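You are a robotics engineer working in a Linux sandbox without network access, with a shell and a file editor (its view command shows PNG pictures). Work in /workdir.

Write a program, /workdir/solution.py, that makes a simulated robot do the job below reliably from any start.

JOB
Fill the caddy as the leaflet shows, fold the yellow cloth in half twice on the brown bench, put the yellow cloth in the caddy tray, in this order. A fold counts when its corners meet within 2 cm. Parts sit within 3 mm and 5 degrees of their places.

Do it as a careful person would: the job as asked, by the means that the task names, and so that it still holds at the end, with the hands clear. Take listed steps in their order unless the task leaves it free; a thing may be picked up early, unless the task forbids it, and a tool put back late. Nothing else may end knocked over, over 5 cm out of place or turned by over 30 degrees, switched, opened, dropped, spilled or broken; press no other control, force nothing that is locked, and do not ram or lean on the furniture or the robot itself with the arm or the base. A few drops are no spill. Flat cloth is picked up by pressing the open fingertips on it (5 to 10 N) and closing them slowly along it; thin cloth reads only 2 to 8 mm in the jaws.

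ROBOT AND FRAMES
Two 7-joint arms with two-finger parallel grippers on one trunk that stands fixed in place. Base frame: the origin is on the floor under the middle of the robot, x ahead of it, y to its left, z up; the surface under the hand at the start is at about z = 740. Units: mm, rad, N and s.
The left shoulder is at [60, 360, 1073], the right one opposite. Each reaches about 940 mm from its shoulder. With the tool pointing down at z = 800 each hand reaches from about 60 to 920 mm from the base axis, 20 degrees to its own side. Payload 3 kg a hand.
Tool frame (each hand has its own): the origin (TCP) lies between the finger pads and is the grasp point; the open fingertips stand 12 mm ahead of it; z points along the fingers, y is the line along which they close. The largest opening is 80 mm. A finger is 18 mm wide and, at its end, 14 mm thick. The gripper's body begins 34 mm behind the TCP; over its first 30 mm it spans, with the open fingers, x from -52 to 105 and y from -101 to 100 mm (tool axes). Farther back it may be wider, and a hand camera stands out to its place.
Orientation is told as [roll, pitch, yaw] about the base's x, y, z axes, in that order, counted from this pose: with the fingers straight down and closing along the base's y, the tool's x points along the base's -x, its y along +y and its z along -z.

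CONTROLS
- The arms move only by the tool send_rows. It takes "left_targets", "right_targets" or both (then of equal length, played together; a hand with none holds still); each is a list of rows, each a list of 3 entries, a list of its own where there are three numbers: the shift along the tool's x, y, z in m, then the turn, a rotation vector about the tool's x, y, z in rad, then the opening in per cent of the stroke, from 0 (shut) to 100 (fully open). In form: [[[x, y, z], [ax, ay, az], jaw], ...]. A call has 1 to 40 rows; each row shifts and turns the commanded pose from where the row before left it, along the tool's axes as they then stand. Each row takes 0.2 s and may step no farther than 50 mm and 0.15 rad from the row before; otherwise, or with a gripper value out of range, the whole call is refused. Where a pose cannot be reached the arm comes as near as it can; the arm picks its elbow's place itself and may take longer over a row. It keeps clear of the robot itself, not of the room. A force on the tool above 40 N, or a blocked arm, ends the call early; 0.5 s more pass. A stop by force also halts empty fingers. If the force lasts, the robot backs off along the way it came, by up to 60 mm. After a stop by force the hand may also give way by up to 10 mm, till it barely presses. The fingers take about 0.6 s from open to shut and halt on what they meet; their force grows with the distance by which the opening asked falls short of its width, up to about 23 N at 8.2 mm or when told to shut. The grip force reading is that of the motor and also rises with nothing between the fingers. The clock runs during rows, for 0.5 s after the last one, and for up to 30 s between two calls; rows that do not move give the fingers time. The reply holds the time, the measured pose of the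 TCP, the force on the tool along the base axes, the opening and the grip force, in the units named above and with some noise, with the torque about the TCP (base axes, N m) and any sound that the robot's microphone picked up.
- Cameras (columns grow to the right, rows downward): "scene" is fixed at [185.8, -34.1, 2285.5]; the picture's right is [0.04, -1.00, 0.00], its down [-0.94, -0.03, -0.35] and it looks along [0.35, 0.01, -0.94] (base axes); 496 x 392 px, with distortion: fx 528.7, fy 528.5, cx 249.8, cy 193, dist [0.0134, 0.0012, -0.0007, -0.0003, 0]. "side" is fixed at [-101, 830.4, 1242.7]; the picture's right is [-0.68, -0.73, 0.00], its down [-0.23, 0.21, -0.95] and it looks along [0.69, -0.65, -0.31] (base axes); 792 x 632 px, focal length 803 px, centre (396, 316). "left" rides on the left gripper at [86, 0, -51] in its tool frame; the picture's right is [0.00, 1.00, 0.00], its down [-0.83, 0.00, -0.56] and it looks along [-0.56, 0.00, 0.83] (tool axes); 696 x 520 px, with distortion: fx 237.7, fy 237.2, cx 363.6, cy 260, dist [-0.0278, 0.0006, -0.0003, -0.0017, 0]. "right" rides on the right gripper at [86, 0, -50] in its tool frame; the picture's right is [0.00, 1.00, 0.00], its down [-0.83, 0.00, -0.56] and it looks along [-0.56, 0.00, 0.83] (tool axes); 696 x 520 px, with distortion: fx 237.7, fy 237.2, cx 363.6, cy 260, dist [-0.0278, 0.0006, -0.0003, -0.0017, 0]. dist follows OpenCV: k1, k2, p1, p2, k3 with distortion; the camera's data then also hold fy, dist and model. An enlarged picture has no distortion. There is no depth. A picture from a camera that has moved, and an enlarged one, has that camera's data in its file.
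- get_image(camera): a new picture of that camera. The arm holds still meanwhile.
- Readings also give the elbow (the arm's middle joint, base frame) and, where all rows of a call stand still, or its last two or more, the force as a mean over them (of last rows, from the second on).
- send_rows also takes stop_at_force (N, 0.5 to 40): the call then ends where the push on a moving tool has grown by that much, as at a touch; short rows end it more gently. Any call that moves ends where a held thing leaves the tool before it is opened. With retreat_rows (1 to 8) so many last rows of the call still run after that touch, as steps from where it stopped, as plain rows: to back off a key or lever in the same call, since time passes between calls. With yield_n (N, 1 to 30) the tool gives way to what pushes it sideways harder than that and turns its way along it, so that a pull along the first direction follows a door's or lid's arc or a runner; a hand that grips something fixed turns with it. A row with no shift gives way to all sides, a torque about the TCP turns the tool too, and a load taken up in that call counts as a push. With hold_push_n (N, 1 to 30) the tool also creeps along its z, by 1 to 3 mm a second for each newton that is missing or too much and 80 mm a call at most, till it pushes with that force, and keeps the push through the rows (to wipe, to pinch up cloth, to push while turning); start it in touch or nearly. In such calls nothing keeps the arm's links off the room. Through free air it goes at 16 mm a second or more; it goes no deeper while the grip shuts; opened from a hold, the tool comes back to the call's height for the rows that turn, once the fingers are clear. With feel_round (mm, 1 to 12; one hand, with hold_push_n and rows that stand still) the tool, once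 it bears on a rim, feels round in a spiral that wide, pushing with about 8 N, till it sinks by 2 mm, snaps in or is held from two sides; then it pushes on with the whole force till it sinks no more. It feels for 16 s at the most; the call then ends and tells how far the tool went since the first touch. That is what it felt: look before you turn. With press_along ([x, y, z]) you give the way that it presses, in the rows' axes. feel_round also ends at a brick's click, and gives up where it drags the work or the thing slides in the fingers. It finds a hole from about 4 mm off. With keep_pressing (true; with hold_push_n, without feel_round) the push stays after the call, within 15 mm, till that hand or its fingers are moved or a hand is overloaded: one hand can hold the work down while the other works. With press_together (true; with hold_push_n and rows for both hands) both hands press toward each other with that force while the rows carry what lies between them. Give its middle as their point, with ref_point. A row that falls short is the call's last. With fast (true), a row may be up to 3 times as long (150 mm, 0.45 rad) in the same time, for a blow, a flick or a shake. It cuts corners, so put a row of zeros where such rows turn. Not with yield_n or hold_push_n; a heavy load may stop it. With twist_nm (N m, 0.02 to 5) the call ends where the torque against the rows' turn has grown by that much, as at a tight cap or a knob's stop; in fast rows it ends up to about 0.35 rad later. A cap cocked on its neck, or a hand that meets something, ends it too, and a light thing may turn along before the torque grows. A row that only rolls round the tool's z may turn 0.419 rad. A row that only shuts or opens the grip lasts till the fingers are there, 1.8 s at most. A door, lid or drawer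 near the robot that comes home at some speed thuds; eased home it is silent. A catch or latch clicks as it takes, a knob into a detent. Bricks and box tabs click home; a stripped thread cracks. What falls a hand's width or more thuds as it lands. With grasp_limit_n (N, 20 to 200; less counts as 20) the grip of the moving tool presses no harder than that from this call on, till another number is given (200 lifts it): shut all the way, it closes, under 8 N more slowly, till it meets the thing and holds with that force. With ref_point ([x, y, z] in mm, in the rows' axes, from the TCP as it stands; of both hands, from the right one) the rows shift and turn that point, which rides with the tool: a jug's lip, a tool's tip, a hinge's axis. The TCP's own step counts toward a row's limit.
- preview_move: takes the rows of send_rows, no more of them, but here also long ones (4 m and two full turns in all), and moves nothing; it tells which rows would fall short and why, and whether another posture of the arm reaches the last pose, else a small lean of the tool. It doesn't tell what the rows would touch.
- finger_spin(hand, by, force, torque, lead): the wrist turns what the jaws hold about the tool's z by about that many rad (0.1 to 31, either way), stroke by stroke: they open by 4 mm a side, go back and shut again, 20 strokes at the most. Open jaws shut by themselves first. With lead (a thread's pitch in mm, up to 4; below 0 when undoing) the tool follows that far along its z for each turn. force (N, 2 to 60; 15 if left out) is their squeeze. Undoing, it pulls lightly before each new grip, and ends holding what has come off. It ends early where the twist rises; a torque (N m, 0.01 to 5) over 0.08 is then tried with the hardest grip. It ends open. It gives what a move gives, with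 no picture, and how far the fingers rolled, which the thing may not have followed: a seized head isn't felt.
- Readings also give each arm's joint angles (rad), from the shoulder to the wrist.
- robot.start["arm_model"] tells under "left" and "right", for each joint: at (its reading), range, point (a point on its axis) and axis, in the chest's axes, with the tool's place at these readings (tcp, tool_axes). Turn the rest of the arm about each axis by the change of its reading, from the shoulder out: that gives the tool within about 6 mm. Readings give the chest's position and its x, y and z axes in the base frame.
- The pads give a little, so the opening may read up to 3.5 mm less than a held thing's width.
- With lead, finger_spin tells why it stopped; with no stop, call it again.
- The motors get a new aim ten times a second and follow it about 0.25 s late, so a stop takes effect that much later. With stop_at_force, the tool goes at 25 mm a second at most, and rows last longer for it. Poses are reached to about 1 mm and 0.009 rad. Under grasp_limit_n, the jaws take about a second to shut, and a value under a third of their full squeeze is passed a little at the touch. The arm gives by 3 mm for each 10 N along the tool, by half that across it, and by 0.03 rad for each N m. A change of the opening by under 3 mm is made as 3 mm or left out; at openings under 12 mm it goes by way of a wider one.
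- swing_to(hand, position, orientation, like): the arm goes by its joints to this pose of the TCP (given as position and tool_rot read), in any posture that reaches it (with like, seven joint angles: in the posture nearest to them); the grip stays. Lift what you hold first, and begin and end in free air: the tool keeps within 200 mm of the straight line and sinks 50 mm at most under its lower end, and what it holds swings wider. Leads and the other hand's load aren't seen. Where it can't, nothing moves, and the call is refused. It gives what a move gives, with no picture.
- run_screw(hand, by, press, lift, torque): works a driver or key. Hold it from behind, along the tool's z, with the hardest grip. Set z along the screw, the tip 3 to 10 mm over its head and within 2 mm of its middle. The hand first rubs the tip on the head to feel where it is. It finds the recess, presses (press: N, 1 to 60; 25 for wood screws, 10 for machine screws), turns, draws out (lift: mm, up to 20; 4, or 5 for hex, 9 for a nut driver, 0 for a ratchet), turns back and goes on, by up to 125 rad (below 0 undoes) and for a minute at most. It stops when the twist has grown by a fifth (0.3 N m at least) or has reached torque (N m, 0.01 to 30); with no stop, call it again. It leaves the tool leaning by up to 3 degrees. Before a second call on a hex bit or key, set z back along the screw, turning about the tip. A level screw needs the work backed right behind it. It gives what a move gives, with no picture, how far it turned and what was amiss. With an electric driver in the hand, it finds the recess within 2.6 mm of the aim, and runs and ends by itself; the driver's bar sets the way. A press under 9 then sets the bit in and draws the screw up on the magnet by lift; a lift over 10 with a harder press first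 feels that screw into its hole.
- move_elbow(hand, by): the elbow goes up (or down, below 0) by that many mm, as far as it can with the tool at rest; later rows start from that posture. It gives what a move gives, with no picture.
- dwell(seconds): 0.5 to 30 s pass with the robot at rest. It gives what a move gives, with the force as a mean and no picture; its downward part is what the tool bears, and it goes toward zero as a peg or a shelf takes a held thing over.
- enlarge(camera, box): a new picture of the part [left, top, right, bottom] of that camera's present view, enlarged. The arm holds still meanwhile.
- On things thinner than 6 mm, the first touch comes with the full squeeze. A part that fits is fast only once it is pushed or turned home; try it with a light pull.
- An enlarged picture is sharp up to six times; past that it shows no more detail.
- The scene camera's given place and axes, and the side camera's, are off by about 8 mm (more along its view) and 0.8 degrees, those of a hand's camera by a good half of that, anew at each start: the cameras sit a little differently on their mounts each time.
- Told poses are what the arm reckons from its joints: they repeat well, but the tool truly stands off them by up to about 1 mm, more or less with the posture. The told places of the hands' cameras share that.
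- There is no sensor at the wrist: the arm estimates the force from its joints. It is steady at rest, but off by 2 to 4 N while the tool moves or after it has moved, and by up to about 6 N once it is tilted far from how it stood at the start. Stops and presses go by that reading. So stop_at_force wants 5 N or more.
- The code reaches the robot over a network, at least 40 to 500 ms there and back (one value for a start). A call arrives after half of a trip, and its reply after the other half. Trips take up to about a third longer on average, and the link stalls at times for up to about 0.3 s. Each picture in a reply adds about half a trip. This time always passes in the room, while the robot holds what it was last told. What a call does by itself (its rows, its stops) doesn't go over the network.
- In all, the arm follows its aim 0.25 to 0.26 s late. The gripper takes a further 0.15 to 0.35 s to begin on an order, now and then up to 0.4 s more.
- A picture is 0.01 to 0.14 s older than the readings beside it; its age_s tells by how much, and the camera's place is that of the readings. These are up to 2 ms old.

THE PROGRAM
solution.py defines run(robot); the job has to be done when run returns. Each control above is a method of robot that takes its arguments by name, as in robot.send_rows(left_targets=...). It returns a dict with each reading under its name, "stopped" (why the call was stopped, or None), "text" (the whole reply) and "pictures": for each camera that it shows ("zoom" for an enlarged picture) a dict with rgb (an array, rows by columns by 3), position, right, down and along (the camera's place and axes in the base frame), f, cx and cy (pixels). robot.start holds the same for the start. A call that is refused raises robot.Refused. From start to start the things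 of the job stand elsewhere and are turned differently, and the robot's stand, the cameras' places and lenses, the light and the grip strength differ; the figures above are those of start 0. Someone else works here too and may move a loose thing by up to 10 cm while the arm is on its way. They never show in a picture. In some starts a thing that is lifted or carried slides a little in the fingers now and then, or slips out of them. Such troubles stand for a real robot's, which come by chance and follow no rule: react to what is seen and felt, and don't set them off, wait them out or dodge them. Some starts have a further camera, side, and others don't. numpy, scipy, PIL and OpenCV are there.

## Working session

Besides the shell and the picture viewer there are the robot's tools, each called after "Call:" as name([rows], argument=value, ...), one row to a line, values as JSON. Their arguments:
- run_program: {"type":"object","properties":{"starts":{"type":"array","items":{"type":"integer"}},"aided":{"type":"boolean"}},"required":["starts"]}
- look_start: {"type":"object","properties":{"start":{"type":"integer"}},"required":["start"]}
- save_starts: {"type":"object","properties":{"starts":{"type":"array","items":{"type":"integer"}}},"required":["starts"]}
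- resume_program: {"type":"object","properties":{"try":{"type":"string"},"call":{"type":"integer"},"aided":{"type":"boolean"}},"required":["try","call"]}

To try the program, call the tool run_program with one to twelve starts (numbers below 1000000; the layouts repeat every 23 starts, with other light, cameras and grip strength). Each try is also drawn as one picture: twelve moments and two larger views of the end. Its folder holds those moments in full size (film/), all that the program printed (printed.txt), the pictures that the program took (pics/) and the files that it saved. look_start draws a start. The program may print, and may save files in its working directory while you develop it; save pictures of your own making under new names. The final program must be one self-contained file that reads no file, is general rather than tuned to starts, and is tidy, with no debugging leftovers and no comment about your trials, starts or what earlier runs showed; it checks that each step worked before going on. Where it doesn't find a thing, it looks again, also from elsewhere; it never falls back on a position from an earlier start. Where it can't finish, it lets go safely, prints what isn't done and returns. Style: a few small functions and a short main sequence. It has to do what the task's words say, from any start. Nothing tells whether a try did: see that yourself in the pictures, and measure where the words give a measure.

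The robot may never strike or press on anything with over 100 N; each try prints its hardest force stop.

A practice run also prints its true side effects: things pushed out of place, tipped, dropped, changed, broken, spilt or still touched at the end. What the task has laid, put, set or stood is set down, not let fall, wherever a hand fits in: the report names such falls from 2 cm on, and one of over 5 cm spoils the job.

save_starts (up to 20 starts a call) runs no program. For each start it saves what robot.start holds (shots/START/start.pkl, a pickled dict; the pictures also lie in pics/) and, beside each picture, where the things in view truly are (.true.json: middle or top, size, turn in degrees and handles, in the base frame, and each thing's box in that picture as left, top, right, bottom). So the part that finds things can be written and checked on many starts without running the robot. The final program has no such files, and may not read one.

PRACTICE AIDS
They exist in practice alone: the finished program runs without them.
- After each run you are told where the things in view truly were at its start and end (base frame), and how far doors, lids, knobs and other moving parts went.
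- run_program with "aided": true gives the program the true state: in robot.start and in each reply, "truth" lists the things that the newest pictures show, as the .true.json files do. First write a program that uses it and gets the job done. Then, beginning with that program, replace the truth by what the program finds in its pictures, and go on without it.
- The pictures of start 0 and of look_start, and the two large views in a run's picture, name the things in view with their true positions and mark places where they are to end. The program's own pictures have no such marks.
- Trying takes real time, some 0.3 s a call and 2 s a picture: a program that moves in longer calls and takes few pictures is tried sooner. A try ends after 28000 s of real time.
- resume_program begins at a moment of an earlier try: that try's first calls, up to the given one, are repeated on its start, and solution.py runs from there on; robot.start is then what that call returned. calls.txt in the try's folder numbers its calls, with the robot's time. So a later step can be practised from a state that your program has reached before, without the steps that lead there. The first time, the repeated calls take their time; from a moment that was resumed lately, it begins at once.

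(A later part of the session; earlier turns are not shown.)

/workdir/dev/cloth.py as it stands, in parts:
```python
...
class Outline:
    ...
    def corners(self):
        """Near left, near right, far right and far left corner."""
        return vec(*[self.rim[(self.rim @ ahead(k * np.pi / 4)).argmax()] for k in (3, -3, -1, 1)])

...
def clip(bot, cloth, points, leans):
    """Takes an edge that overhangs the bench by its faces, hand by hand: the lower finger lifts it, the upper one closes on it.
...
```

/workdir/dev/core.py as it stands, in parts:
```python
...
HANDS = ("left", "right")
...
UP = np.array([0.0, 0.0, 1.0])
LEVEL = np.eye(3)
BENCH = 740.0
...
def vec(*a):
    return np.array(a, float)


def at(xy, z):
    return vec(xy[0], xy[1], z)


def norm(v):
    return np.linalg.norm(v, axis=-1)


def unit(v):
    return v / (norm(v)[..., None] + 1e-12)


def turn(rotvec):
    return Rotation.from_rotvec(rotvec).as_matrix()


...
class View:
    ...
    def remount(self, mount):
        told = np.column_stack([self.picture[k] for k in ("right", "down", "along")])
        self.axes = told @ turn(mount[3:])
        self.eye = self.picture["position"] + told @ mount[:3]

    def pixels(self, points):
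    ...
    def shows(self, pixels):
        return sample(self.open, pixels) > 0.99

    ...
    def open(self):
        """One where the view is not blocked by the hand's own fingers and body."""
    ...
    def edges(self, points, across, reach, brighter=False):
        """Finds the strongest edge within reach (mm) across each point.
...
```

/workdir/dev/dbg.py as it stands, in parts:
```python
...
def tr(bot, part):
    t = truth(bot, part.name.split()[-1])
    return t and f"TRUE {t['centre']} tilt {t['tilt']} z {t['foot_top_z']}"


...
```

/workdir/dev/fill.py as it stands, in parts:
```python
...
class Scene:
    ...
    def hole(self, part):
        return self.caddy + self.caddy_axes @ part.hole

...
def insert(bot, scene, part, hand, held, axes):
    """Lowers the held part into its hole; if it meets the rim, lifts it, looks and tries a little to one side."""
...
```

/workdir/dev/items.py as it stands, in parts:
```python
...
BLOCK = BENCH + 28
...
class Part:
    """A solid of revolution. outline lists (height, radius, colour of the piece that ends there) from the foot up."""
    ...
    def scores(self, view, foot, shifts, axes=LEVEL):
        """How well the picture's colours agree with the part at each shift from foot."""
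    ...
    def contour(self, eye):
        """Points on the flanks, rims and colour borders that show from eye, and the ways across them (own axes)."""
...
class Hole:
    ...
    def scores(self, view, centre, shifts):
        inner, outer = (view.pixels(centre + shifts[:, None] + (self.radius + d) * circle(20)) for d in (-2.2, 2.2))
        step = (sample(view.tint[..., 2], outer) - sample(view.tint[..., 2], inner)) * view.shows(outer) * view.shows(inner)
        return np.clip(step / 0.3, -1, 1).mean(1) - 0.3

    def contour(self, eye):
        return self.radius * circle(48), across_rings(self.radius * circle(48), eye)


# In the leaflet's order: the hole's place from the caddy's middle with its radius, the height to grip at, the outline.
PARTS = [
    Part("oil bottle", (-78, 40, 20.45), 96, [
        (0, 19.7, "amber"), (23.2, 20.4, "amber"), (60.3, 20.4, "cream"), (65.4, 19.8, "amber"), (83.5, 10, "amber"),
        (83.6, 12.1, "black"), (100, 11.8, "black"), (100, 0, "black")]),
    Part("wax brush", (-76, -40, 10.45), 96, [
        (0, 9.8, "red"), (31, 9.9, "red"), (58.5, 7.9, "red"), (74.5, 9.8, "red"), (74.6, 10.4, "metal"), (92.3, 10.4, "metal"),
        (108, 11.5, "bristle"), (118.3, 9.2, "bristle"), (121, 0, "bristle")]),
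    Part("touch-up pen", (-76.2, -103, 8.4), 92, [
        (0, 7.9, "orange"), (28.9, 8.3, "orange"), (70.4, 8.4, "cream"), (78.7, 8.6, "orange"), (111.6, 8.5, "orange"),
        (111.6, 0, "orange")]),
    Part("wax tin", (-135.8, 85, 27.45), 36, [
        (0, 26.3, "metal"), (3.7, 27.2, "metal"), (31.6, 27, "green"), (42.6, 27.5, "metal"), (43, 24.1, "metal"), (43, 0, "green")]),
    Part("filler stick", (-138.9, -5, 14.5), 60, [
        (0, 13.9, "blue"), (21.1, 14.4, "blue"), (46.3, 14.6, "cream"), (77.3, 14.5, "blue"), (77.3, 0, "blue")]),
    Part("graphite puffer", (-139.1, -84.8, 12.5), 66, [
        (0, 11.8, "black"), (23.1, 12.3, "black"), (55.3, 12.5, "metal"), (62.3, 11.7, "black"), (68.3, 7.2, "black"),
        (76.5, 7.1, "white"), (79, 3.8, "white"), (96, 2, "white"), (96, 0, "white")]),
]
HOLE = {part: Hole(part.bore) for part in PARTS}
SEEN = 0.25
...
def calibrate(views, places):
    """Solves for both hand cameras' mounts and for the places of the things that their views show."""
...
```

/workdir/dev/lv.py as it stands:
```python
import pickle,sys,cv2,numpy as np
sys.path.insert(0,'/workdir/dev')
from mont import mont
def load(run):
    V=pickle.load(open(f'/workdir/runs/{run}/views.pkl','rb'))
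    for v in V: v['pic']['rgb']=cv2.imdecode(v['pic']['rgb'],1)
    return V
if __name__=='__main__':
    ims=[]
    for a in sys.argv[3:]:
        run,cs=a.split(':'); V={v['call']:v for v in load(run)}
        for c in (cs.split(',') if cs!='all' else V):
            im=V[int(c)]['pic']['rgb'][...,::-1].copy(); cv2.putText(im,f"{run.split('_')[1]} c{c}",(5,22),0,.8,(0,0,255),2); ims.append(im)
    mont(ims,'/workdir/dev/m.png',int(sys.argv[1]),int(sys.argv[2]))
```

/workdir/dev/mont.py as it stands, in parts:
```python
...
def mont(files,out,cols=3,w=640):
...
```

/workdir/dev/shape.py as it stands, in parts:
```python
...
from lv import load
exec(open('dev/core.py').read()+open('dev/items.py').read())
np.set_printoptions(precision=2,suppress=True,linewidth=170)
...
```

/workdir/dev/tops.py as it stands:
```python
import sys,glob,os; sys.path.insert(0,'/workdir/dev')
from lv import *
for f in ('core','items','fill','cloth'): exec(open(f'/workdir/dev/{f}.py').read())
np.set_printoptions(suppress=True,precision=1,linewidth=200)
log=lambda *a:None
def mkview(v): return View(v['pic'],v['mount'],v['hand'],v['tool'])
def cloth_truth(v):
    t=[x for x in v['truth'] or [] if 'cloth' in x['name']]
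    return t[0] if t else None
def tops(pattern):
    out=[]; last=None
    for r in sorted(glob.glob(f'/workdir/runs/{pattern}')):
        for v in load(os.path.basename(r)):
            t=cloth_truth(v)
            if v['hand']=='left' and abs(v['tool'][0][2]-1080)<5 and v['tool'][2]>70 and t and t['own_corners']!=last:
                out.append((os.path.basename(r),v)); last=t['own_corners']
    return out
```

```bash
cd /workdir; for r in runs/007*; do echo == $r; grep -E "PLAN|gripped| A \[|slide|STOPPED" $r/log.txt | awk '/PLAN/{n=$4" "$5; h=$7} /gripped/{g=$4} / A \[/{a=$0; sub(/.*z \[/,"",a)} /slide/{s=$0; sub(/.*TRUE/,"",s); t=$0; sub(/ TRUE.*/,"",t); sub(/.*\] \[/,"",t); print n,h,g,"est",t,"true",s} /STOPPED/{print n,h,g,$0}' | cut -c1-150 | head -16; done
```

```text
== runs/007_start0
oil bottle right 23.2 est  652.92 -282.29  810.13] true  [653.0, -281.0, 860.0] tilt 0 z [810.0, 910.0]
wax brush right 21.3 est  655.17 -360.88  809.66] true  [654.0, -361.0, 870.0] tilt 0 z [809.0, 931.0]
touch-up pen left 16.5 est 575.75   1.85 781.45] true  [575.0, 2.0, 837.0] tilt 0 z [781.0, 893.0]
touch-up pen right 16.5 est  655.16 -424.62  809.65] true  [655.0, -423.0, 865.0] tilt 1 z [808.0, 921.0]
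wax tin left 54.0 [151 c101] STOPPED stopped in row 4 (left hand): the held thing left the tool; the commanded pose is now the measured one
wax tin left 54.3 [182 c120] STOPPED stopped in row 9 (left hand): the held thing left the tool; the commanded pose is now the measured one
wax tin left 54.0 est  592.81 -233.64  813.14] true  [594.0, -236.0, 830.0] tilt 0 z [808.0, 851.0]
wax tin left 54.0 est  594.85 -234.04  807.46] true  [596.0, -237.0, 827.0] tilt 3 z [803.0, 850.0]
filler stick left 28.1 est 575.96   0.28 782.45] true  [576.0, 0.0, 820.0] tilt 0 z [781.0, 859.0]
filler stick right 28.1 est  592.37 -323.32  809.31] true  [592.0, -322.0, 848.0] tilt 2 z [808.0, 887.0]
filler stick right 28.1 est  591.56 -327.43  811.31] true  [591.0, -326.0, 850.0] tilt 2 z [810.0, 889.0]
filler stick right 28.1 est  590.87 -325.91  810.14] true  [591.0, -324.0, 848.0] tilt 2 z [809.0, 888.0]
graphite puffer left 23.0 [328 c225] STOPPED stopped in row 13 (left hand): the held thing left the tool; the commanded pose is now the measured one
== runs/007_start1
oil bottle left 23.0 est  652.73 -130.47  808.96] true  [653.0, -132.0, 857.0] tilt 0 z [807.0, 907.0]
wax brush left 21.0 est  654.32 -208.08  810.33] true  [654.0, -209.0, 869.0] tilt 0 z [809.0, 930.0]
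touch-up pen left 16.5 est 575.26  60.08 781.61] true  [575.0, 59.0, 835.0] tilt 0 z [779.0, 891.0]
touch-up pen right 16.5 est  653.72 -269.43  810.23] true  [655.0, -269.0, 866.0] tilt 1 z [810.0, 922.0]
wax tin left 54.3 est 595.87 -85.79 810.47] true  [597.0, -88.0, 829.0] tilt 0 z [807.0, 851.0]
filler stick right 28.0 est  591.65 -179.84  809.21] true  [592.0, -179.0, 847.0] tilt 2 z [808.0, 887.0]
graphite puffer left 23.0 est 575.36  60.93 783.04] true  [575.0, 60.0, 829.0] tilt 0 z [781.0, 877.0]
graphite puffer right 22.7 est  581.99 -259.42  817.79] true  [590.0, -256.0, 858.0] tilt 0 z [810.0, 906.0]
graphite puffer right 22.7 est  591.37 -255.64  811.44] true  [599.0, -253.0, 851.0] tilt 1 z [803.0, 900.0]
graphite puffer right 22.7 est  590.24 -255.39  810.56] true  [604.0, -250.0, 849.0] tilt 10 z [799.0, 899.0]
graphite puffer right 22.7 est  589.94 -255.8   810.61] true  [604.0, -251.0, 849.0] tilt 11 z [799.0, 899.0]
graphite puffer right 22.7 est  590.13 -256.62  810.68] true  [605.0, -253.0, 849.0] tilt 12 z [800.0, 898.0]
graphite puffer right 22.7 est  588.65 -256.61  810.44] true  [604.0, -253.0, 849.0] tilt 15 z [800.0, 899.0]
graphite puffer right 22.7 est  589.2  -257.83  812.55] true  [605.0, -254.0, 850.0] tilt 12 z [801.0, 900.0]
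graphite puffer right 22.7 est  590.22 -255.7   810.19] true  [606.0, -252.0, 849.0] tilt 12 z [799.0, 898.0]
graphite puffer right 22.7 [304 c267] STOPPED stopped in row 1 (right hand): the force on the tool passed its limit at 46 N (the readings are from aft
== runs/007_start18
oil bottle right 23.2 est  650.12 -630.79  810.28] true  [650.0, -630.0, 860.0] tilt 1 z [810.0, 911.0]
wax brush right 20.6 est  651.88 -712.1   809.6 ] true  [652.0, -711.0, 870.0] tilt 0 z [810.0, 931.0]
touch-up pen right 16.4 est  653.86 -775.76  810.17] true  [654.0, -774.0, 867.0] tilt 0 z [811.0, 923.0]
wax tin right 53.2 est  592.34 -584.48  809.94] true  [585.0, -579.0, 834.0] tilt 2 z [811.0, 856.0]
wax tin right 53.2 est  589.32 -579.84  813.82] true  [586.0, -580.0, 835.0] tilt 4 z [810.0, 859.0]
wax tin right 53.2 est  593.1  -585.28  811.33] true  [591.0, -585.0, 832.0] tilt 6 z [807.0, 858.0]
wax tin right 53.2 est  594.03 -584.12  809.79] true  [590.0, -584.0, 832.0] tilt 4 z [808.0, 856.0]
wax tin right 53.2 est  591.66 -584.09  811.82] true  [589.0, -584.0, 833.0] tilt 5 z [808.0, 858.0]
wax tin right 53.2 est  593.5  -584.07  812.38] true  [589.0, -585.0, 832.0] tilt 8 z [806.0, 859.0]
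wax tin right 53.2 est  592.81 -582.68  813.69] true  [588.0, -585.0, 831.0] tilt 9 z [804.0, 858.0]
wax tin right 53.2 est  593.92 -584.65  817.67] true  [589.0, -587.0, 828.0] tilt 10 z [800.0, 855.0]
filler stick right 27.8 est  589.42 -673.82  809.08] true  [589.0, -673.0, 848.0] tilt 1 z [808.0, 887.0]
filler stick right 27.8 est  589.99 -675.42  810.26] true  [590.0, -675.0, 849.0] tilt 2 z [809.0, 888.0]
graphite puffer right 22.8 est  592.65 -756.09  805.21] true  [591.0, -756.0, 853.0] tilt 1 z [805.0, 901.0]
graphite puffer right 22.8 est  592.47 -755.19  810.09] true  [592.0, -756.0, 858.0] tilt 0 z [810.0, 906.0]
== runs/007_start3
oil bottle right 23.3 est  651.14 -430.86  809.53] true  [652.0, -431.0, 859.0] tilt 0 z [809.0, 909.0]
wax brush right 21.2 est  652.94 -508.77  809.15] true  [654.0, -509.0, 869.0] tilt 1 z [809.0, 930.0]
touch-up pen right 16.6 est  652.87 -574.46  809.34] true  [654.0, -574.0, 864.0] tilt 1 z [808.0, 920.0]
wax tin right 54.0 [112 c82] STOPPED stopped in row 15 (right hand): the held thing left the tool; the commanded pose is now the measured one
wax tin right 54.0 est  593.22 -386.13  803.95] true  [596.0, -387.0, 824.0] tilt 2 z [802.0, 846.0]
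filler stick right 28.1 est  590.27 -476.03  810.54] true  [592.0, -476.0, 848.0] tilt 2 z [808.0, 887.0]
graphite puffer right 22.9 est  589.88 -555.52  809.96] true  [590.0, -556.0, 857.0] tilt 0 z [809.0, 905.0]
graphite puffer right 22.9 est  588.45 -555.65  810.58] true  [589.0, -556.0, 858.0] tilt 2 z [810.0, 907.0]
graphite puffer right 22.9 est  588.86 -556.11  811.  ] true  [590.0, -556.0, 859.0] tilt 2 z [810.0, 907.0]
== runs/007_start7
oil bottle right 23.1 est  652.34 -432.46  810.39] true  [654.0, -432.0, 860.0] tilt 1 z [810.0, 910.0]
wax brush left 20.6 est 573.3    0.65 779.16] true  [573.0, 1.0, 837.0] tilt 1 z [777.0, 898.0]
wax brush right 20.8 est  652.1  -512.27  809.12] true  [652.0, -510.0, 870.0] tilt 0 z [809.0, 931.0]
touch-up pen left 16.4 est 576.37   0.18 782.23] true  [575.0, 0.0, 836.0] tilt 0 z [780.0, 892.0]
touch-up pen right 16.4 est  653.02 -575.69  809.34] true  [653.0, -574.0, 866.0] tilt 0 z [810.0, 922.0]
wax tin left 54.0 est 575.85   0.31 782.19] true  [577.0, 0.0, 802.0] tilt 1 z [780.0, 824.0]
wax tin right 54.0 est  594.24 -388.5   809.67] true  [597.0, -387.0, 830.0] tilt 1 z [808.0, 853.0]
filler stick right 27.9 est  588.38 -477.24  810.52] true  [590.0, -477.0, 848.0] tilt 2 z [809.0, 888.0]
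filler stick right 27.9 est  589.95 -476.57  809.79] true  [591.0, -475.0, 848.0] tilt 2 z [808.0, 887.0]
graphite puffer right 22.7 [277 c182] STOPPED stopped in row 16 (right hand): the held thing left the tool; the commanded pose is now the measured one
== runs/007_start9
oil bottle left 23.0 est 576.08  -0.78 781.93] true  [576.0, -1.0, 831.0] tilt 0 z [781.0, 881.0]
oil bottle right 22.9 est  654.38 -331.98  809.71] true  [652.0, -332.0, 860.0] tilt 0 z [810.0, 910.0]
wax brush left 20.6 est 574.52   0.03 781.49] true  [574.0, -1.0, 841.0] tilt 0 z [781.0, 902.0]
wax brush right 20.7 est  656.69 -410.62  809.56] true  [655.0, -409.0, 870.0] tilt 0 z [810.0, 931.0]
touch-up pen left 16.4 est 575.41   0.88 782.37] true  [575.0, 0.0, 837.0] tilt 1 z [781.0, 893.0]
touch-up pen right 16.4 est  658.03 -473.85  809.9 ] true  [656.0, -472.0, 867.0] tilt 0 z [811.0, 923.0]
wax tin left 53.8 est  593.18 -285.26  812.18] true  [594.0, -286.0, 832.0] tilt 2 z [809.0, 855.0]
filler stick right 28.1 est  591.99 -373.22  809.83] true  [591.0, -373.0, 848.0] tilt 2 z [808.0, 887.0]
graphite puffer right 22.7 est  592.95 -456.52  806.83] true  [591.0, -456.0, 855.0] tilt 1 z [806.0, 903.0]
graphite puffer right 22.7 est  591.05 -456.22  809.8 ] true  [589.0, -456.0, 858.0] tilt 1 z [809.0, 906.0]
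graphite puffer right 22.7 est  592.98 -457.19  809.02] true  [591.0, -457.0, 857.0] tilt 0 z [809.0, 905.0]
```

```bash
cd /workdir; cat > dev/g1.py <<'E'
from tops import *
import tops as T
def carries(run):
    V=load(run); L=open(f'/workdir/runs/{run}/log.txt').read().split('\n')
    byc={v['call']:v for v in V}; out=[]; cur=None
    import re
    for l in L:
        m=re.match(r'\[\d+ c(\d+)\] (\S+) (.*)',l)
        if not m: continue
        c,k,rest=int(m[1]),m[2],m[3]
        if k=='PLAN':
            cur=dict(part=[p for p in PARTS if rest.startswith(p.name)][0],spots=[],A=None,B=[],run=run,res=[]); out.append(cur)
        elif k=='spot': cur['spots'].append(byc[c])
        elif k=='A': cur['A']=byc[c]
        elif k=='slide': cur['B'].append((byc[c-1],byc[c]))
        elif k in('INSERT','stand'): cur['res'].append((k,rest))
    return [c for c in out if c['A'] and len(c['spots'])==3]
def tru(v,part):
    t=[x for x in v['truth'] or [] if x['name'].endswith(part.name.split()[-1])]
    return t[0] if t else None
RUNS=['007_start%d'%k for k in (0,1,3,7,9,18)]
if __name__=='__main__':
    ims=[]
    for run in RUNS:
        for c in carries(run):
            if c['res'] and c['res'][0][0]=='INSERT' and c['part'] in PARTS[3:]+[PARTS[2]]:
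                ims.append(c['B'][0][1]['pic']['rgb'][...,::-1].copy())
    mont(ims[:20],'/workdir/dev/m.png',5,400)
E
cd dev; python g1.py
```

```text
(no output)
```

View /workdir/dev/m.png

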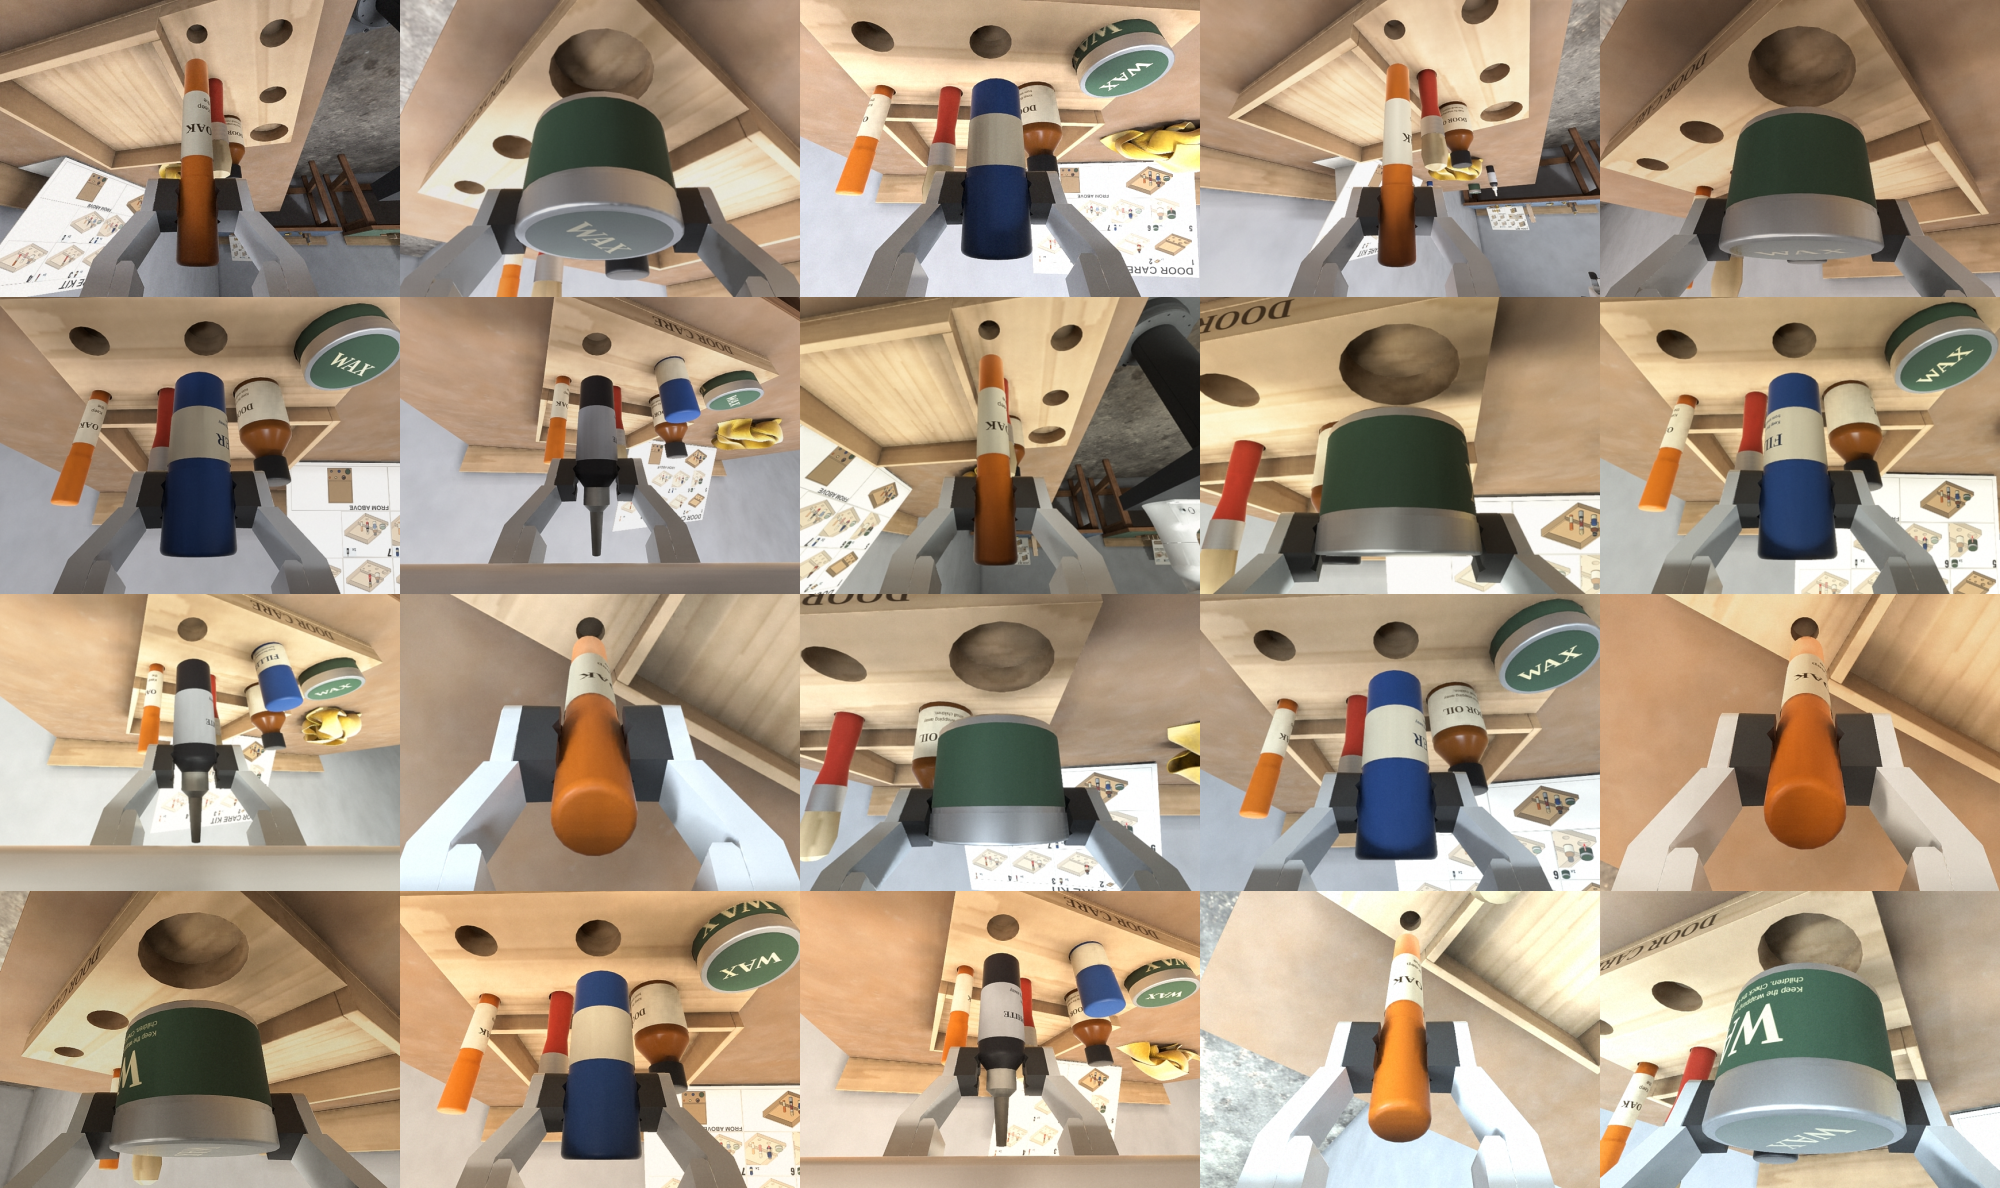

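```bash
cd /workdir; cat > dev/g2.py <<'E'
from g1 import *
from scipy.sparse import lil_matrix
import time
np.set_printoptions(precision=2)
C={r:carries(r) for r in RUNS}
BY={'007_start0':0,'007_start1':150,'007_start3':-150,'007_start7':-150,'007_start9':-50,'007_start18':-350}
P={}  # params
def par(k,v,s):
    if k not in P: P[k]=[np.array(v,float),np.array(v,float),np.broadcast_to(s,np.shape(v)).astype(float)]
    return k
obs=[]
for r in RUNS:
    for i,c in enumerate(C[r]):
        p=c['part']; t=tru(c['spots'][2],p); t0=tru(c['spots'][0],p); tA=tru(c['A'],p)
        if not t or not t0 or t['foot_top_z'][0]>741 or t['centre']!=t0['centre'] or t['tilt']>0: continue
        h=c['A']['hand']; m=par((r,h),c['A']['mount'],[4,4,4,.007,.007,.007])
        par(('f',r,h),[0.],1e-6 if 'F' not in sys.argv else .01)
        X=par((r,i,'X'),t['centre'][:2],1.); XA=par((r,i,'A'),tA['centre'][:2],1.); TA=par((r,i,'T'),[0,0],.005)
        par(p.name,p.corners,0.5)
        for v in c['spots']: obs.append(dict(v=mkview(v),m=m,thing=p,X=X,T=None,k='s'))
        obs.append(dict(v=mkview(c['A']),m=m,thing=p,X=XA,T=TA,k='A'))
        if c['res'] and c['res'][0][0]=='INSERT':
            cad=par((r,'caddy'),[730,BY[r]-320,0],[1,1,.003])
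            for q in PARTS[PARTS.index(p):]:
                par(('hole',q.name),[*q.hole[:2],q.bore],1.)
                for v in c['B'][0]: obs.append(dict(v=mkview(v),m=m,thing=HOLE[q],q=q,X=cad,k='h'))
par('top',[BLOCK],1.)
def pose(o,G):
    if o['k']=='h':
        c=G(o['X']); return at(c,G('top')[0])+turn(c[2]*UP)@at(G(('hole',o['q'].name)),0),LEVEL
    return at(G(o['X']),BENCH), (LEVEL if o['T'] is None else turn(at(G(o['T']),0)))
def weights(p,pts):
    W=np.zeros((len(pts),len(p.corners))); zr=np.column_stack([pts[:,2],norm(pts[:,:2])])
    for n,x in enumerate(zr):
        a,b=p.corners[:-1],p.corners[1:]; s=np.clip(((x-a)*(b-a)).sum(1)/((b-a)**2).sum(1),0,1); d=norm(a+s[:,None]*(b-a)-x); k=d.argmin()
        W[n,k]=1-s[k]; W[n,k+1]=s[k]
    return W
def setview(o,G):
    v=o['v']; v.remount(G(o['m']))
def resight(reach):
    G=lambda k:P[k][0]
    for o in obs:
        setview(o,G); place,axes=pose(o,G); v=o['v']; th=o['thing']
        pts,ac=th.contour((v.eye-place)@axes)
        if o['k']=='h':
            if not v.shows(v.pixels(place+pts)).mean()>.9 or th.scores(v,place,np.zeros((1,3)))[0]<.3: pts,ac=pts[:1],ac[:1]
            ways=unit(pts); cur=ways*G(('hole',o['q'].name))[2]
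        else:
            W=weights(th,pts); ways=unit(pts*[1,1,0]); zr=W@G(th.name); cur=ways*zr[:,1:]+zr[:,:1]*UP
        f,pl=v.edges(place+cur@axes.T,ac@axes.T,reach,th.brighter)
        o['ways'],o['pl']=ways[f],pl
        if o['k']!='h': o['W']=W[f]
def res1(o,G):
    setview(o,G); place,axes=pose(o,G)
    if o['k']=='h': cur=o['ways']*G(('hole',o['q'].name))[2]
    else: zr=o['W']@G(o['thing'].name); cur=o['ways']*zr[:,1:]+zr[:,:1]*UP
    s=1+G(('f',*o['m']))[0]
    c=(place+cur@axes.T-o['v'].eye)@o['v'].axes*[s,s,1]
    return (c*o['pl']).sum(1)*100/np.maximum(norm(c),100)
def deps(o): return [o['m'],('f',*o['m']),o['X']]+([('hole',o['q'].name),'top'] if o['k']=='h' else [o['thing'].name]+([o['T']] if o['T'] else []))
def solve():
    keys=list(P); off=dict(zip(keys,np.cumsum([0]+[P[k][0].size for k in keys]))); N=sum(P[k][0].size for k in keys)
    for it in range(4):
        H=np.zeros((N,N)); g=np.zeros(N); G=lambda k:P[k][0]
        for o in obs:
            if len(o['pl'])<5: continue
            r=res1(o,G); w=1/(1+(r/.15)**2)/.15**2/ 8; J=[];I=[]
            for k in deps(o):
                a=P[k][0].reshape(-1); s=P[k][2].reshape(-1)
                for j in range(a.size):
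                    a[j]+=s[j]*.01; J.append((res1(o,G)-r)/.01); a[j]-=s[j]*.01; I.append(off[k]+j)
            J=np.array(J); H[np.ix_(I,I)]+=(J*w)@J.T; g[I]+=J@(w*r)
        x=np.concatenate([((P[k][0]-P[k][1])/P[k][2]).ravel() for k in keys]); d=-np.linalg.solve(H+np.eye(N),g+x)
        for k in keys: P[k][0]+=d[off[k]:off[k]+P[k][0].size].reshape(P[k][0].shape)*P[k][2]
for reach in (2.5,1.5,.8,.5):
    resight(reach); solve()
    G=lambda k:P[k][0]
    print(reach,{k:round(np.median(np.abs(np.concatenate([res1(o,G) for o in obs if o['k']==k and len(o['pl'])>4]))),3) for k in 'sAh'})
for k in P:
    if isinstance(k,tuple) and k[-1] in HANDS and k[0]!='f': print(k,((P[k][0]-P[k][1])*[1,1,1,1e3,1e3,1e3]).round(1),(P[k][0]*[1,1,1,1e3,1e3,1e3]).round(1),(P[('f',*k)][0]*100).round(2))
    if isinstance(k,tuple) and (k[0]=='hole' or k[1]=='caddy') or k=='top': print(k,P[k][0])
for p in PARTS: print(p.name,P[p.name][0].round(2).tolist())
d=np.array([P[k][0]-P[k][1] for k in P if isinstance(k,tuple) and k[-1]=='X']); print('X-truth',d.mean(0),d.std(0))
pickle.dump(P,open('bundle.pkl','wb'))
E
cd dev; time python g2.py; python g2.py F | grep -E "left|right|^0.5"
```

```text
bash: 10963 Killed                     python g2.py

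real	1m6.189s
user	0m7.738s
sys	0m20.726s
```

```bash
cd /workdir/dev; free -m | head -2; python - <<'E'
s=open('g2.py').read()
s=s.replace("        o['ways'],o['pl']=ways[f],pl\n","        o['ways'],o['pl']=ways[f],pl\n        for k in ('soft','tint','open'): v.__dict__.pop(k,None)\n")
s=s.replace("C={r:carries(r) for r in RUNS}","C={r:carries(r) for r in RUNS}\nfor r in C:\n    for c in C[r]: c['B']=c['B'][:1]")
open('g2.py','w').write(s)
E
time python g2.py
```

```text
               total        used        free      shared  buff/cache   available
Mem:            3984         241        3842          13          50        3743
2.5 {'s': np.float64(0.118), 'A': np.float64(0.097), 'h': np.float64(0.067)}
1.5 {'s': np.float64(0.104), 'A': np.float64(0.087), 'h': np.float64(0.063)}
0.8 {'s': np.float64(0.102), 'A': np.float64(0.083), 'h': np.float64(0.064)}
0.5 {'s': np.float64(0.101), 'A': np.float64(0.081), 'h': np.float64(0.064)}
('007_start0', 'right') [ 1.4 -0.3  1.   1.1 -4.1 -1.3] [ 0.5  1.3  4.2  0.  -9.1  4.2] [-0.]
('007_start0', 'caddy') [ 730.17 -320.14    0.  ]
('hole', 'oil bottle') [-77.6   39.7   20.52]
('hole', 'wax brush') [-75.67 -40.33  10.49]
('hole', 'touch-up pen') [ -75.8  -103.3     8.42]
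('hole', 'wax tin') [-135.57   84.73   27.45]
('hole', 'filler stick') [-138.64   -5.25   14.5 ]
('hole', 'graphite puffer') [-138.72  -85.24   12.51]
('007_start0', 'left') [-0.9 -0.7  2.5 -0.7 -1.5  2.5] [-0.9  4.8 -6.8 -1.3  1.5 11.2] [-0.]
('007_start1', 'left') [-1.  -1.1  4.2 -1.  -2.4 -0.4] [-1.5  3.2 -0.4 -3.4  1.2 -5.5] [-0.]
('007_start1', 'caddy') [ 730.38 -170.24    0.  ]
('007_start1', 'right') [ 0.2  0.2  1.2  2.6 -0.9  2.9] [ 2.8 -2.   2.2 -7.3  0.2  5.3] [0.]
('007_start3', 'right') [ 0.3 -0.5  1.9  1.4 -2.6  0.1] [-3.9  1.8  1.2  0.   4.5 -4.2] [-0.]
('007_start3', 'caddy') [ 730.13 -469.62    0.  ]
('007_start7', 'right') [-0.2  0.1  1.8  3.1  1.5 -0.9] [-1.3  6.8  1.6 -3.   7.2  3.4] [-0.]
('007_start7', 'caddy') [ 729.81 -470.74    0.  ]
('007_start7', 'left') [ 0.6 -1.8  2.7 -2.5 -0.5 -1.4] [  1.6  -0.4   3.7 -10.1   4.    1.8] [0.]
('007_start9', 'left') [ 0.3 -0.3  2.7 -0.2 -0.  -0.3] [-3.  -1.9 -2.5  1.7  3.6 -4.5] [-0.]
('007_start9', 'right') [ 0.1 -0.5  0.9  2.  -0.8 -1.1] [ 0.3  2.3 -2.6  0.6  5.5  0.9] [0.]
('007_start9', 'caddy') [ 731.41 -370.4     0.  ]
('007_start18', 'right') [-0.5 -0.2  0.7 -0.4  0.4  4.1] [ 4.1 -1.4  5.5 -3.9  0.4  2.5] [0.]
('007_start18', 'caddy') [ 730.11 -670.75   -0.  ]
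top [767.27]
oil bottle [[0.0, 0.0], [0.28, 19.34], [23.46, 20.29], [59.86, 20.09], [65.2, 19.36], [83.57, 9.99], [83.6, 11.69], [99.24, 11.39], [100.0, 0.0]]
wax brush [[0.0, 0.0], [0.39, 9.48], [30.9, 9.46], [58.54, 7.57], [74.49, 9.92], [74.3, 10.29], [91.69, 10.14], [107.89, 11.4], [117.59, 8.84], [121.31, 0.09]]
touch-up pen [[0.0, 0.0], [0.84, 7.75], [29.42, 8.35], [69.68, 8.11], [78.78, 8.41], [110.71, 8.18], [111.6, 0.0]]
wax tin [[0.0, 0.0], [-0.11, 25.94], [3.59, 26.91], [31.43, 27.06], [42.14, 27.23], [42.97, 23.71], [43.0, 0.0]]
filler stick [[0.0, 0.0], [0.72, 13.42], [21.49, 14.19], [45.77, 14.14], [77.06, 13.87], [77.3, 0.0]]
graphite puffer [[0.0, 0.0], [0.4, 11.51], [23.15, 12.32], [54.64, 12.21], [61.75, 11.22], [67.44, 7.11], [75.78, 6.84], [78.54, 3.43], [95.57, 1.98], [96.0, 0.0]]
X-truth [ 0.06 -0.48] [0.57 0.62]
real	0m27.704s
user	0m26.087s
sys	0m0.742s
```

```bash
cd /workdir/dev; cp bundle.pkl bundle0.pkl; python g2.py F | grep -E "left|right|^0.5|top|X-"
```

```text
0.5 {'s': np.float64(0.101), 'A': np.float64(0.08), 'h': np.float64(0.064)}
('007_start0', 'right') [ 1.2 -0.3  1.1  1.2 -3.1 -2.1] [ 0.2  1.3  4.2  0.1 -8.1  3.5] [-0.09]
('007_start0', 'left') [-0.4 -0.9  3.1 -2.1 -2.6  3.6] [-0.5  4.6 -6.2 -2.8  0.4 12.2] [-0.58]
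('007_start1', 'left') [-1.  -1.1  4.5 -1.2 -1.8 -0.5] [-1.5  3.2 -0.1 -3.5  1.8 -5.6] [-0.24]
('007_start1', 'right') [ 0.2  0.2  1.   2.9 -0.6  2.8] [ 2.8 -1.9  2.  -7.   0.5  5.2] [0.23]
('007_start3', 'right') [ 0.3 -0.5  2.2  1.2 -2.4  0.1] [-3.9  1.8  1.4 -0.2  4.6 -4.2] [-0.27]
('007_start7', 'right') [-0.2  0.1  2.2  2.6  1.8 -0.9] [-1.4  6.7  1.9 -3.5  7.4  3.4] [-0.3]
('007_start7', 'left') [ 0.6 -1.8  2.4 -1.5 -0.6 -1.4] [ 1.6 -0.4  3.4 -9.1  3.8  1.8] [0.35]
('007_start9', 'left') [ 0.3 -0.3  3.  -0.3  0.3 -0.5] [-3.1 -1.9 -2.2  1.6  3.9 -4.7] [-0.23]
('007_start9', 'right') [ 0.1 -0.5  0.9  1.9 -0.9 -1.1] [ 0.3  2.3 -2.6  0.6  5.5  0.9] [0.03]
('007_start18', 'right') [-0.4 -0.2  0.3 -0.1 -0.2  4. ] [ 4.2 -1.4  5.1 -3.7 -0.2  2.5] [0.31]
top [767.28]
X-truth [ 0.06 -0.45] [0.56 0.62]
```

```bash
cd /workdir; grep -H "STOPPED.*left the tool" runs/*/log.txt | sed 's/: the held.*//; s/runs.//; s/.log.txt//' | awk -F'[][]' '{split($2,a," "); if (a[1]<110) print}' | cut -c1-100 | awk '{printf "%s | ", $0} END{print ""}' | sed 's/STOPPED stopped in//g' | cut -c1-3500; grep -n "mount" runs/063*/log.txt | wc -l
```

```text
009_start0:[49 c29]  row 4 (left hand) | 009_start19:[109 c59]  row 3 (left hand) | 013_start0:[57 c34]  row 4 (left hand) | 013_start18:[54 c29]  row 3 (left hand) | 013_start3:[46 c29]  row 6 (left hand) | 030_start0:[56 c34]  row 3 (left hand) | 030_start0:[75 c44]  row 3 (left hand) | 030_start13:[105 c58]  row 11 (left hand) | 030_start15:[74 c44]  row 3 (left hand) | 030_start15:[92 c52]  row 10 (left hand) | 051_start10:[102 c52]  row 11 (left hand) | 051_start18:[84 c44]  row 3 (left hand) | 060_start26:[105 c53]  row 3 (left hand) | 060_start36:[86 c52]  row 10 (left hand) | 063_start47:[83 c49]  row 10 (right hand) | 063_start47:[84 c50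]  row 1 (right hand) | 063_start48:[98 c54]  row 10 (right hand) | 063_start49:[96 c55]  row 3 (left hand) | 063_start50:[94 c54]  row 11 (right hand) | 063_start56:[106 c54]  row 10 (left hand) | 063_start57:[73 c44]  row 8 (right hand) | 063_start58:[46 c29]  row 4 (left hand) | 063_start59:[44 c29]  row 3 (left hand) | 063_start59:[105 c57]  row 21 (right hand) | 063_start61:[93 c54]  row 9 (right hand) | 063_start64:[76 c39]  row 3 (left hand) | 
12
```

```bash
cd /workdir/dev; cp items.py items_007.py; cp fill.py fill_007.py; python - <<'E'
s=open('items.py').read()
a=s.index('PARTS = ['); b=s.index('HOLE = {')
s=s[:a]+'''PARTS = [
    Part("oil bottle", (-77.5, 40, 20.5), 95, [
        (0.3, 19.3, "amber"), (23.5, 20.3, "amber"), (59.9, 20.1, "cream"), (65.2, 19.4, "amber"), (83.5, 10, "amber"),
        (83.6, 11.7, "black"), (99.2, 11.4, "black"), (100, 0, "black")]),
    Part("wax brush", (-75.5, -40, 10.5), 96, [
        (0.4, 9.5, "red"), (30.9, 9.5, "red"), (58.5, 7.6, "red"), (74.3, 9.9, "red"), (74.4, 10.3, "metal"), (91.7, 10.1, "metal"),
        (107.9, 11.4, "bristle"), (117.6, 8.8, "bristle"), (121.3, 0, "bristle")]),
    Part("touch-up pen", (-75.5, -103, 8.45), 90, [
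        (0.8, 7.75, "orange"), (29.4, 8.35, "orange"), (69.7, 8.1, "cream"), (78.8, 8.4, "orange"), (110.7, 8.2, "orange"),
        (111.6, 0, "orange")]),
    Part("wax tin", (-135.5, 85, 27.45), 36, [
        (0, 25.95, "metal"), (3.6, 26.9, "metal"), (31.4, 27.05, "green"), (42.1, 27.2, "metal"), (43, 23.7, "metal"), (43, 0, "green")]),
    Part("filler stick", (-138.5, -5, 14.5), 58, [
        (0.7, 13.4, "blue"), (21.5, 14.2, "blue"), (45.8, 14.15, "cream"), (77.1, 13.9, "blue"), (77.3, 0, "blue")]),
    Part("graphite puffer", (-138.5, -85, 12.5), 66, [
        (0.4, 11.5, "black"), (23.15, 12.3, "black"), (54.6, 12.2, "metal"), (61.75, 11.2, "black"), (67.4, 7.1, "black"),
        (75.8, 6.85, "white"), (78.5, 3.4, "white"), (95.6, 2, "white"), (96, 0, "white")]),
]
'''+s[b:]
open('items.py','w').write(s)
E
cat > g3.py <<'E'
from g1 import *
np.set_printoptions(precision=1)
P=pickle.load(open('bundle0.pkl','rb'))
BY={'007_start0':0,'007_start1':150,'007_start3':-150,'007_start7':-150,'007_start9':-50,'007_start18':-350}
D=[]
for r in RUNS:
    V=[v for v in load(r) if not v['mount'].any()]
    views=[mkview(v) for v in V]
    pl={}
    for v in V:
        for p in PARTS:
            if tru(v,p): pl[p]=at(tru(v,p)['centre'],BENCH)
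    pl.update({HOLE[p]:vec(730,BY[r]-320,BLOCK)+p.hole for p in PARTS})
    m,w=calibrate(views,pl)
    for h in HANDS:
        if (r,h) in P:
            d=(P[(r,h)][0]-m[h])*[1,1,1,1e3,1e3,1e3]; print(r,h,len(V),d); D.append(d)
print(np.mean(D,0),np.std(D,0))
E
python g3.py
python - <<'E'
import sys; sys.path.insert(0,'/workdir/dev')
import pickle,glob
n=0
for f in sorted(glob.glob('/workdir/runs/*/views.pkl')):
    try: V=pickle.load(open(f,'rb'))
    except Exception as e: continue
    c=[tuple(t['centre'][:2])+(t['yaw'],) for v in V for t in v.get('truth') or [] if t['name']=='plywood caddy']
    n+=bool(c)
    if len(set(c))>1: print(f[14:-10],sorted(set(c))[0],sorted(set(c))[-1])
print(n)
E
```

```text
007_start0 left 10 [-0.9 -0.2  0.3 -0.7 -1.4  3.6]
007_start0 right 10 [ 1.4 -0.3  1.1  1.2 -4.1 -1.3]
007_start1 left 10 [-1.3 -0.4  1.4 -0.4 -1.  -0.8]
007_start1 right 10 [ 0.2  0.1  1.4  2.6 -0.6  2.7]
007_start3 right 10 [ 0.3 -0.5  2.1  1.4 -2.7  0. ]
007_start7 left 10 [ 0.4 -1.1  0.4 -1.4  0.3 -0.7]
007_start7 right 10 [-0.2  0.1  2.   3.2  1.3 -1. ]
007_start9 left 10 [ 0.2  0.3  1.2  0.7  0.6 -0.1]
007_start9 right 10 [ 0.1 -0.5  1.   2.1 -0.9 -1.1]
007_start18 right 10 [-0.4  0.1  1.2  1.7  0.1  2.9]
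[-0.  -0.2  1.2  1.  -0.9  0.4] [0.7 0.4 0.5 1.4 1.5 1.8]
006_start0 (727.0, -319.0, -90.0) (730.0, -320.0, -90.0)
006_start1 (726.0, -169.0, -90.0) (730.0, -170.0, -90.0)
006_start7 (729.0, -470.0, -90.0) (730.0, -470.0, -90.0)
008_start0 (730.0, -320.0, -90.0) (733.0, -331.0, -88.0)
008_start1 (730.0, -170.0, -90.0) (732.0, -180.0, -88.0)
008_start10 (730.0, -270.0, -90.0) (733.0, -280.0, -88.0)
030_start13 (730.0, -171.0, -90.0) (731.0, -172.0, -90.0)
051_start1 (730.0, -171.0, -90.0) (732.0, -174.0, -91.0)
110
```

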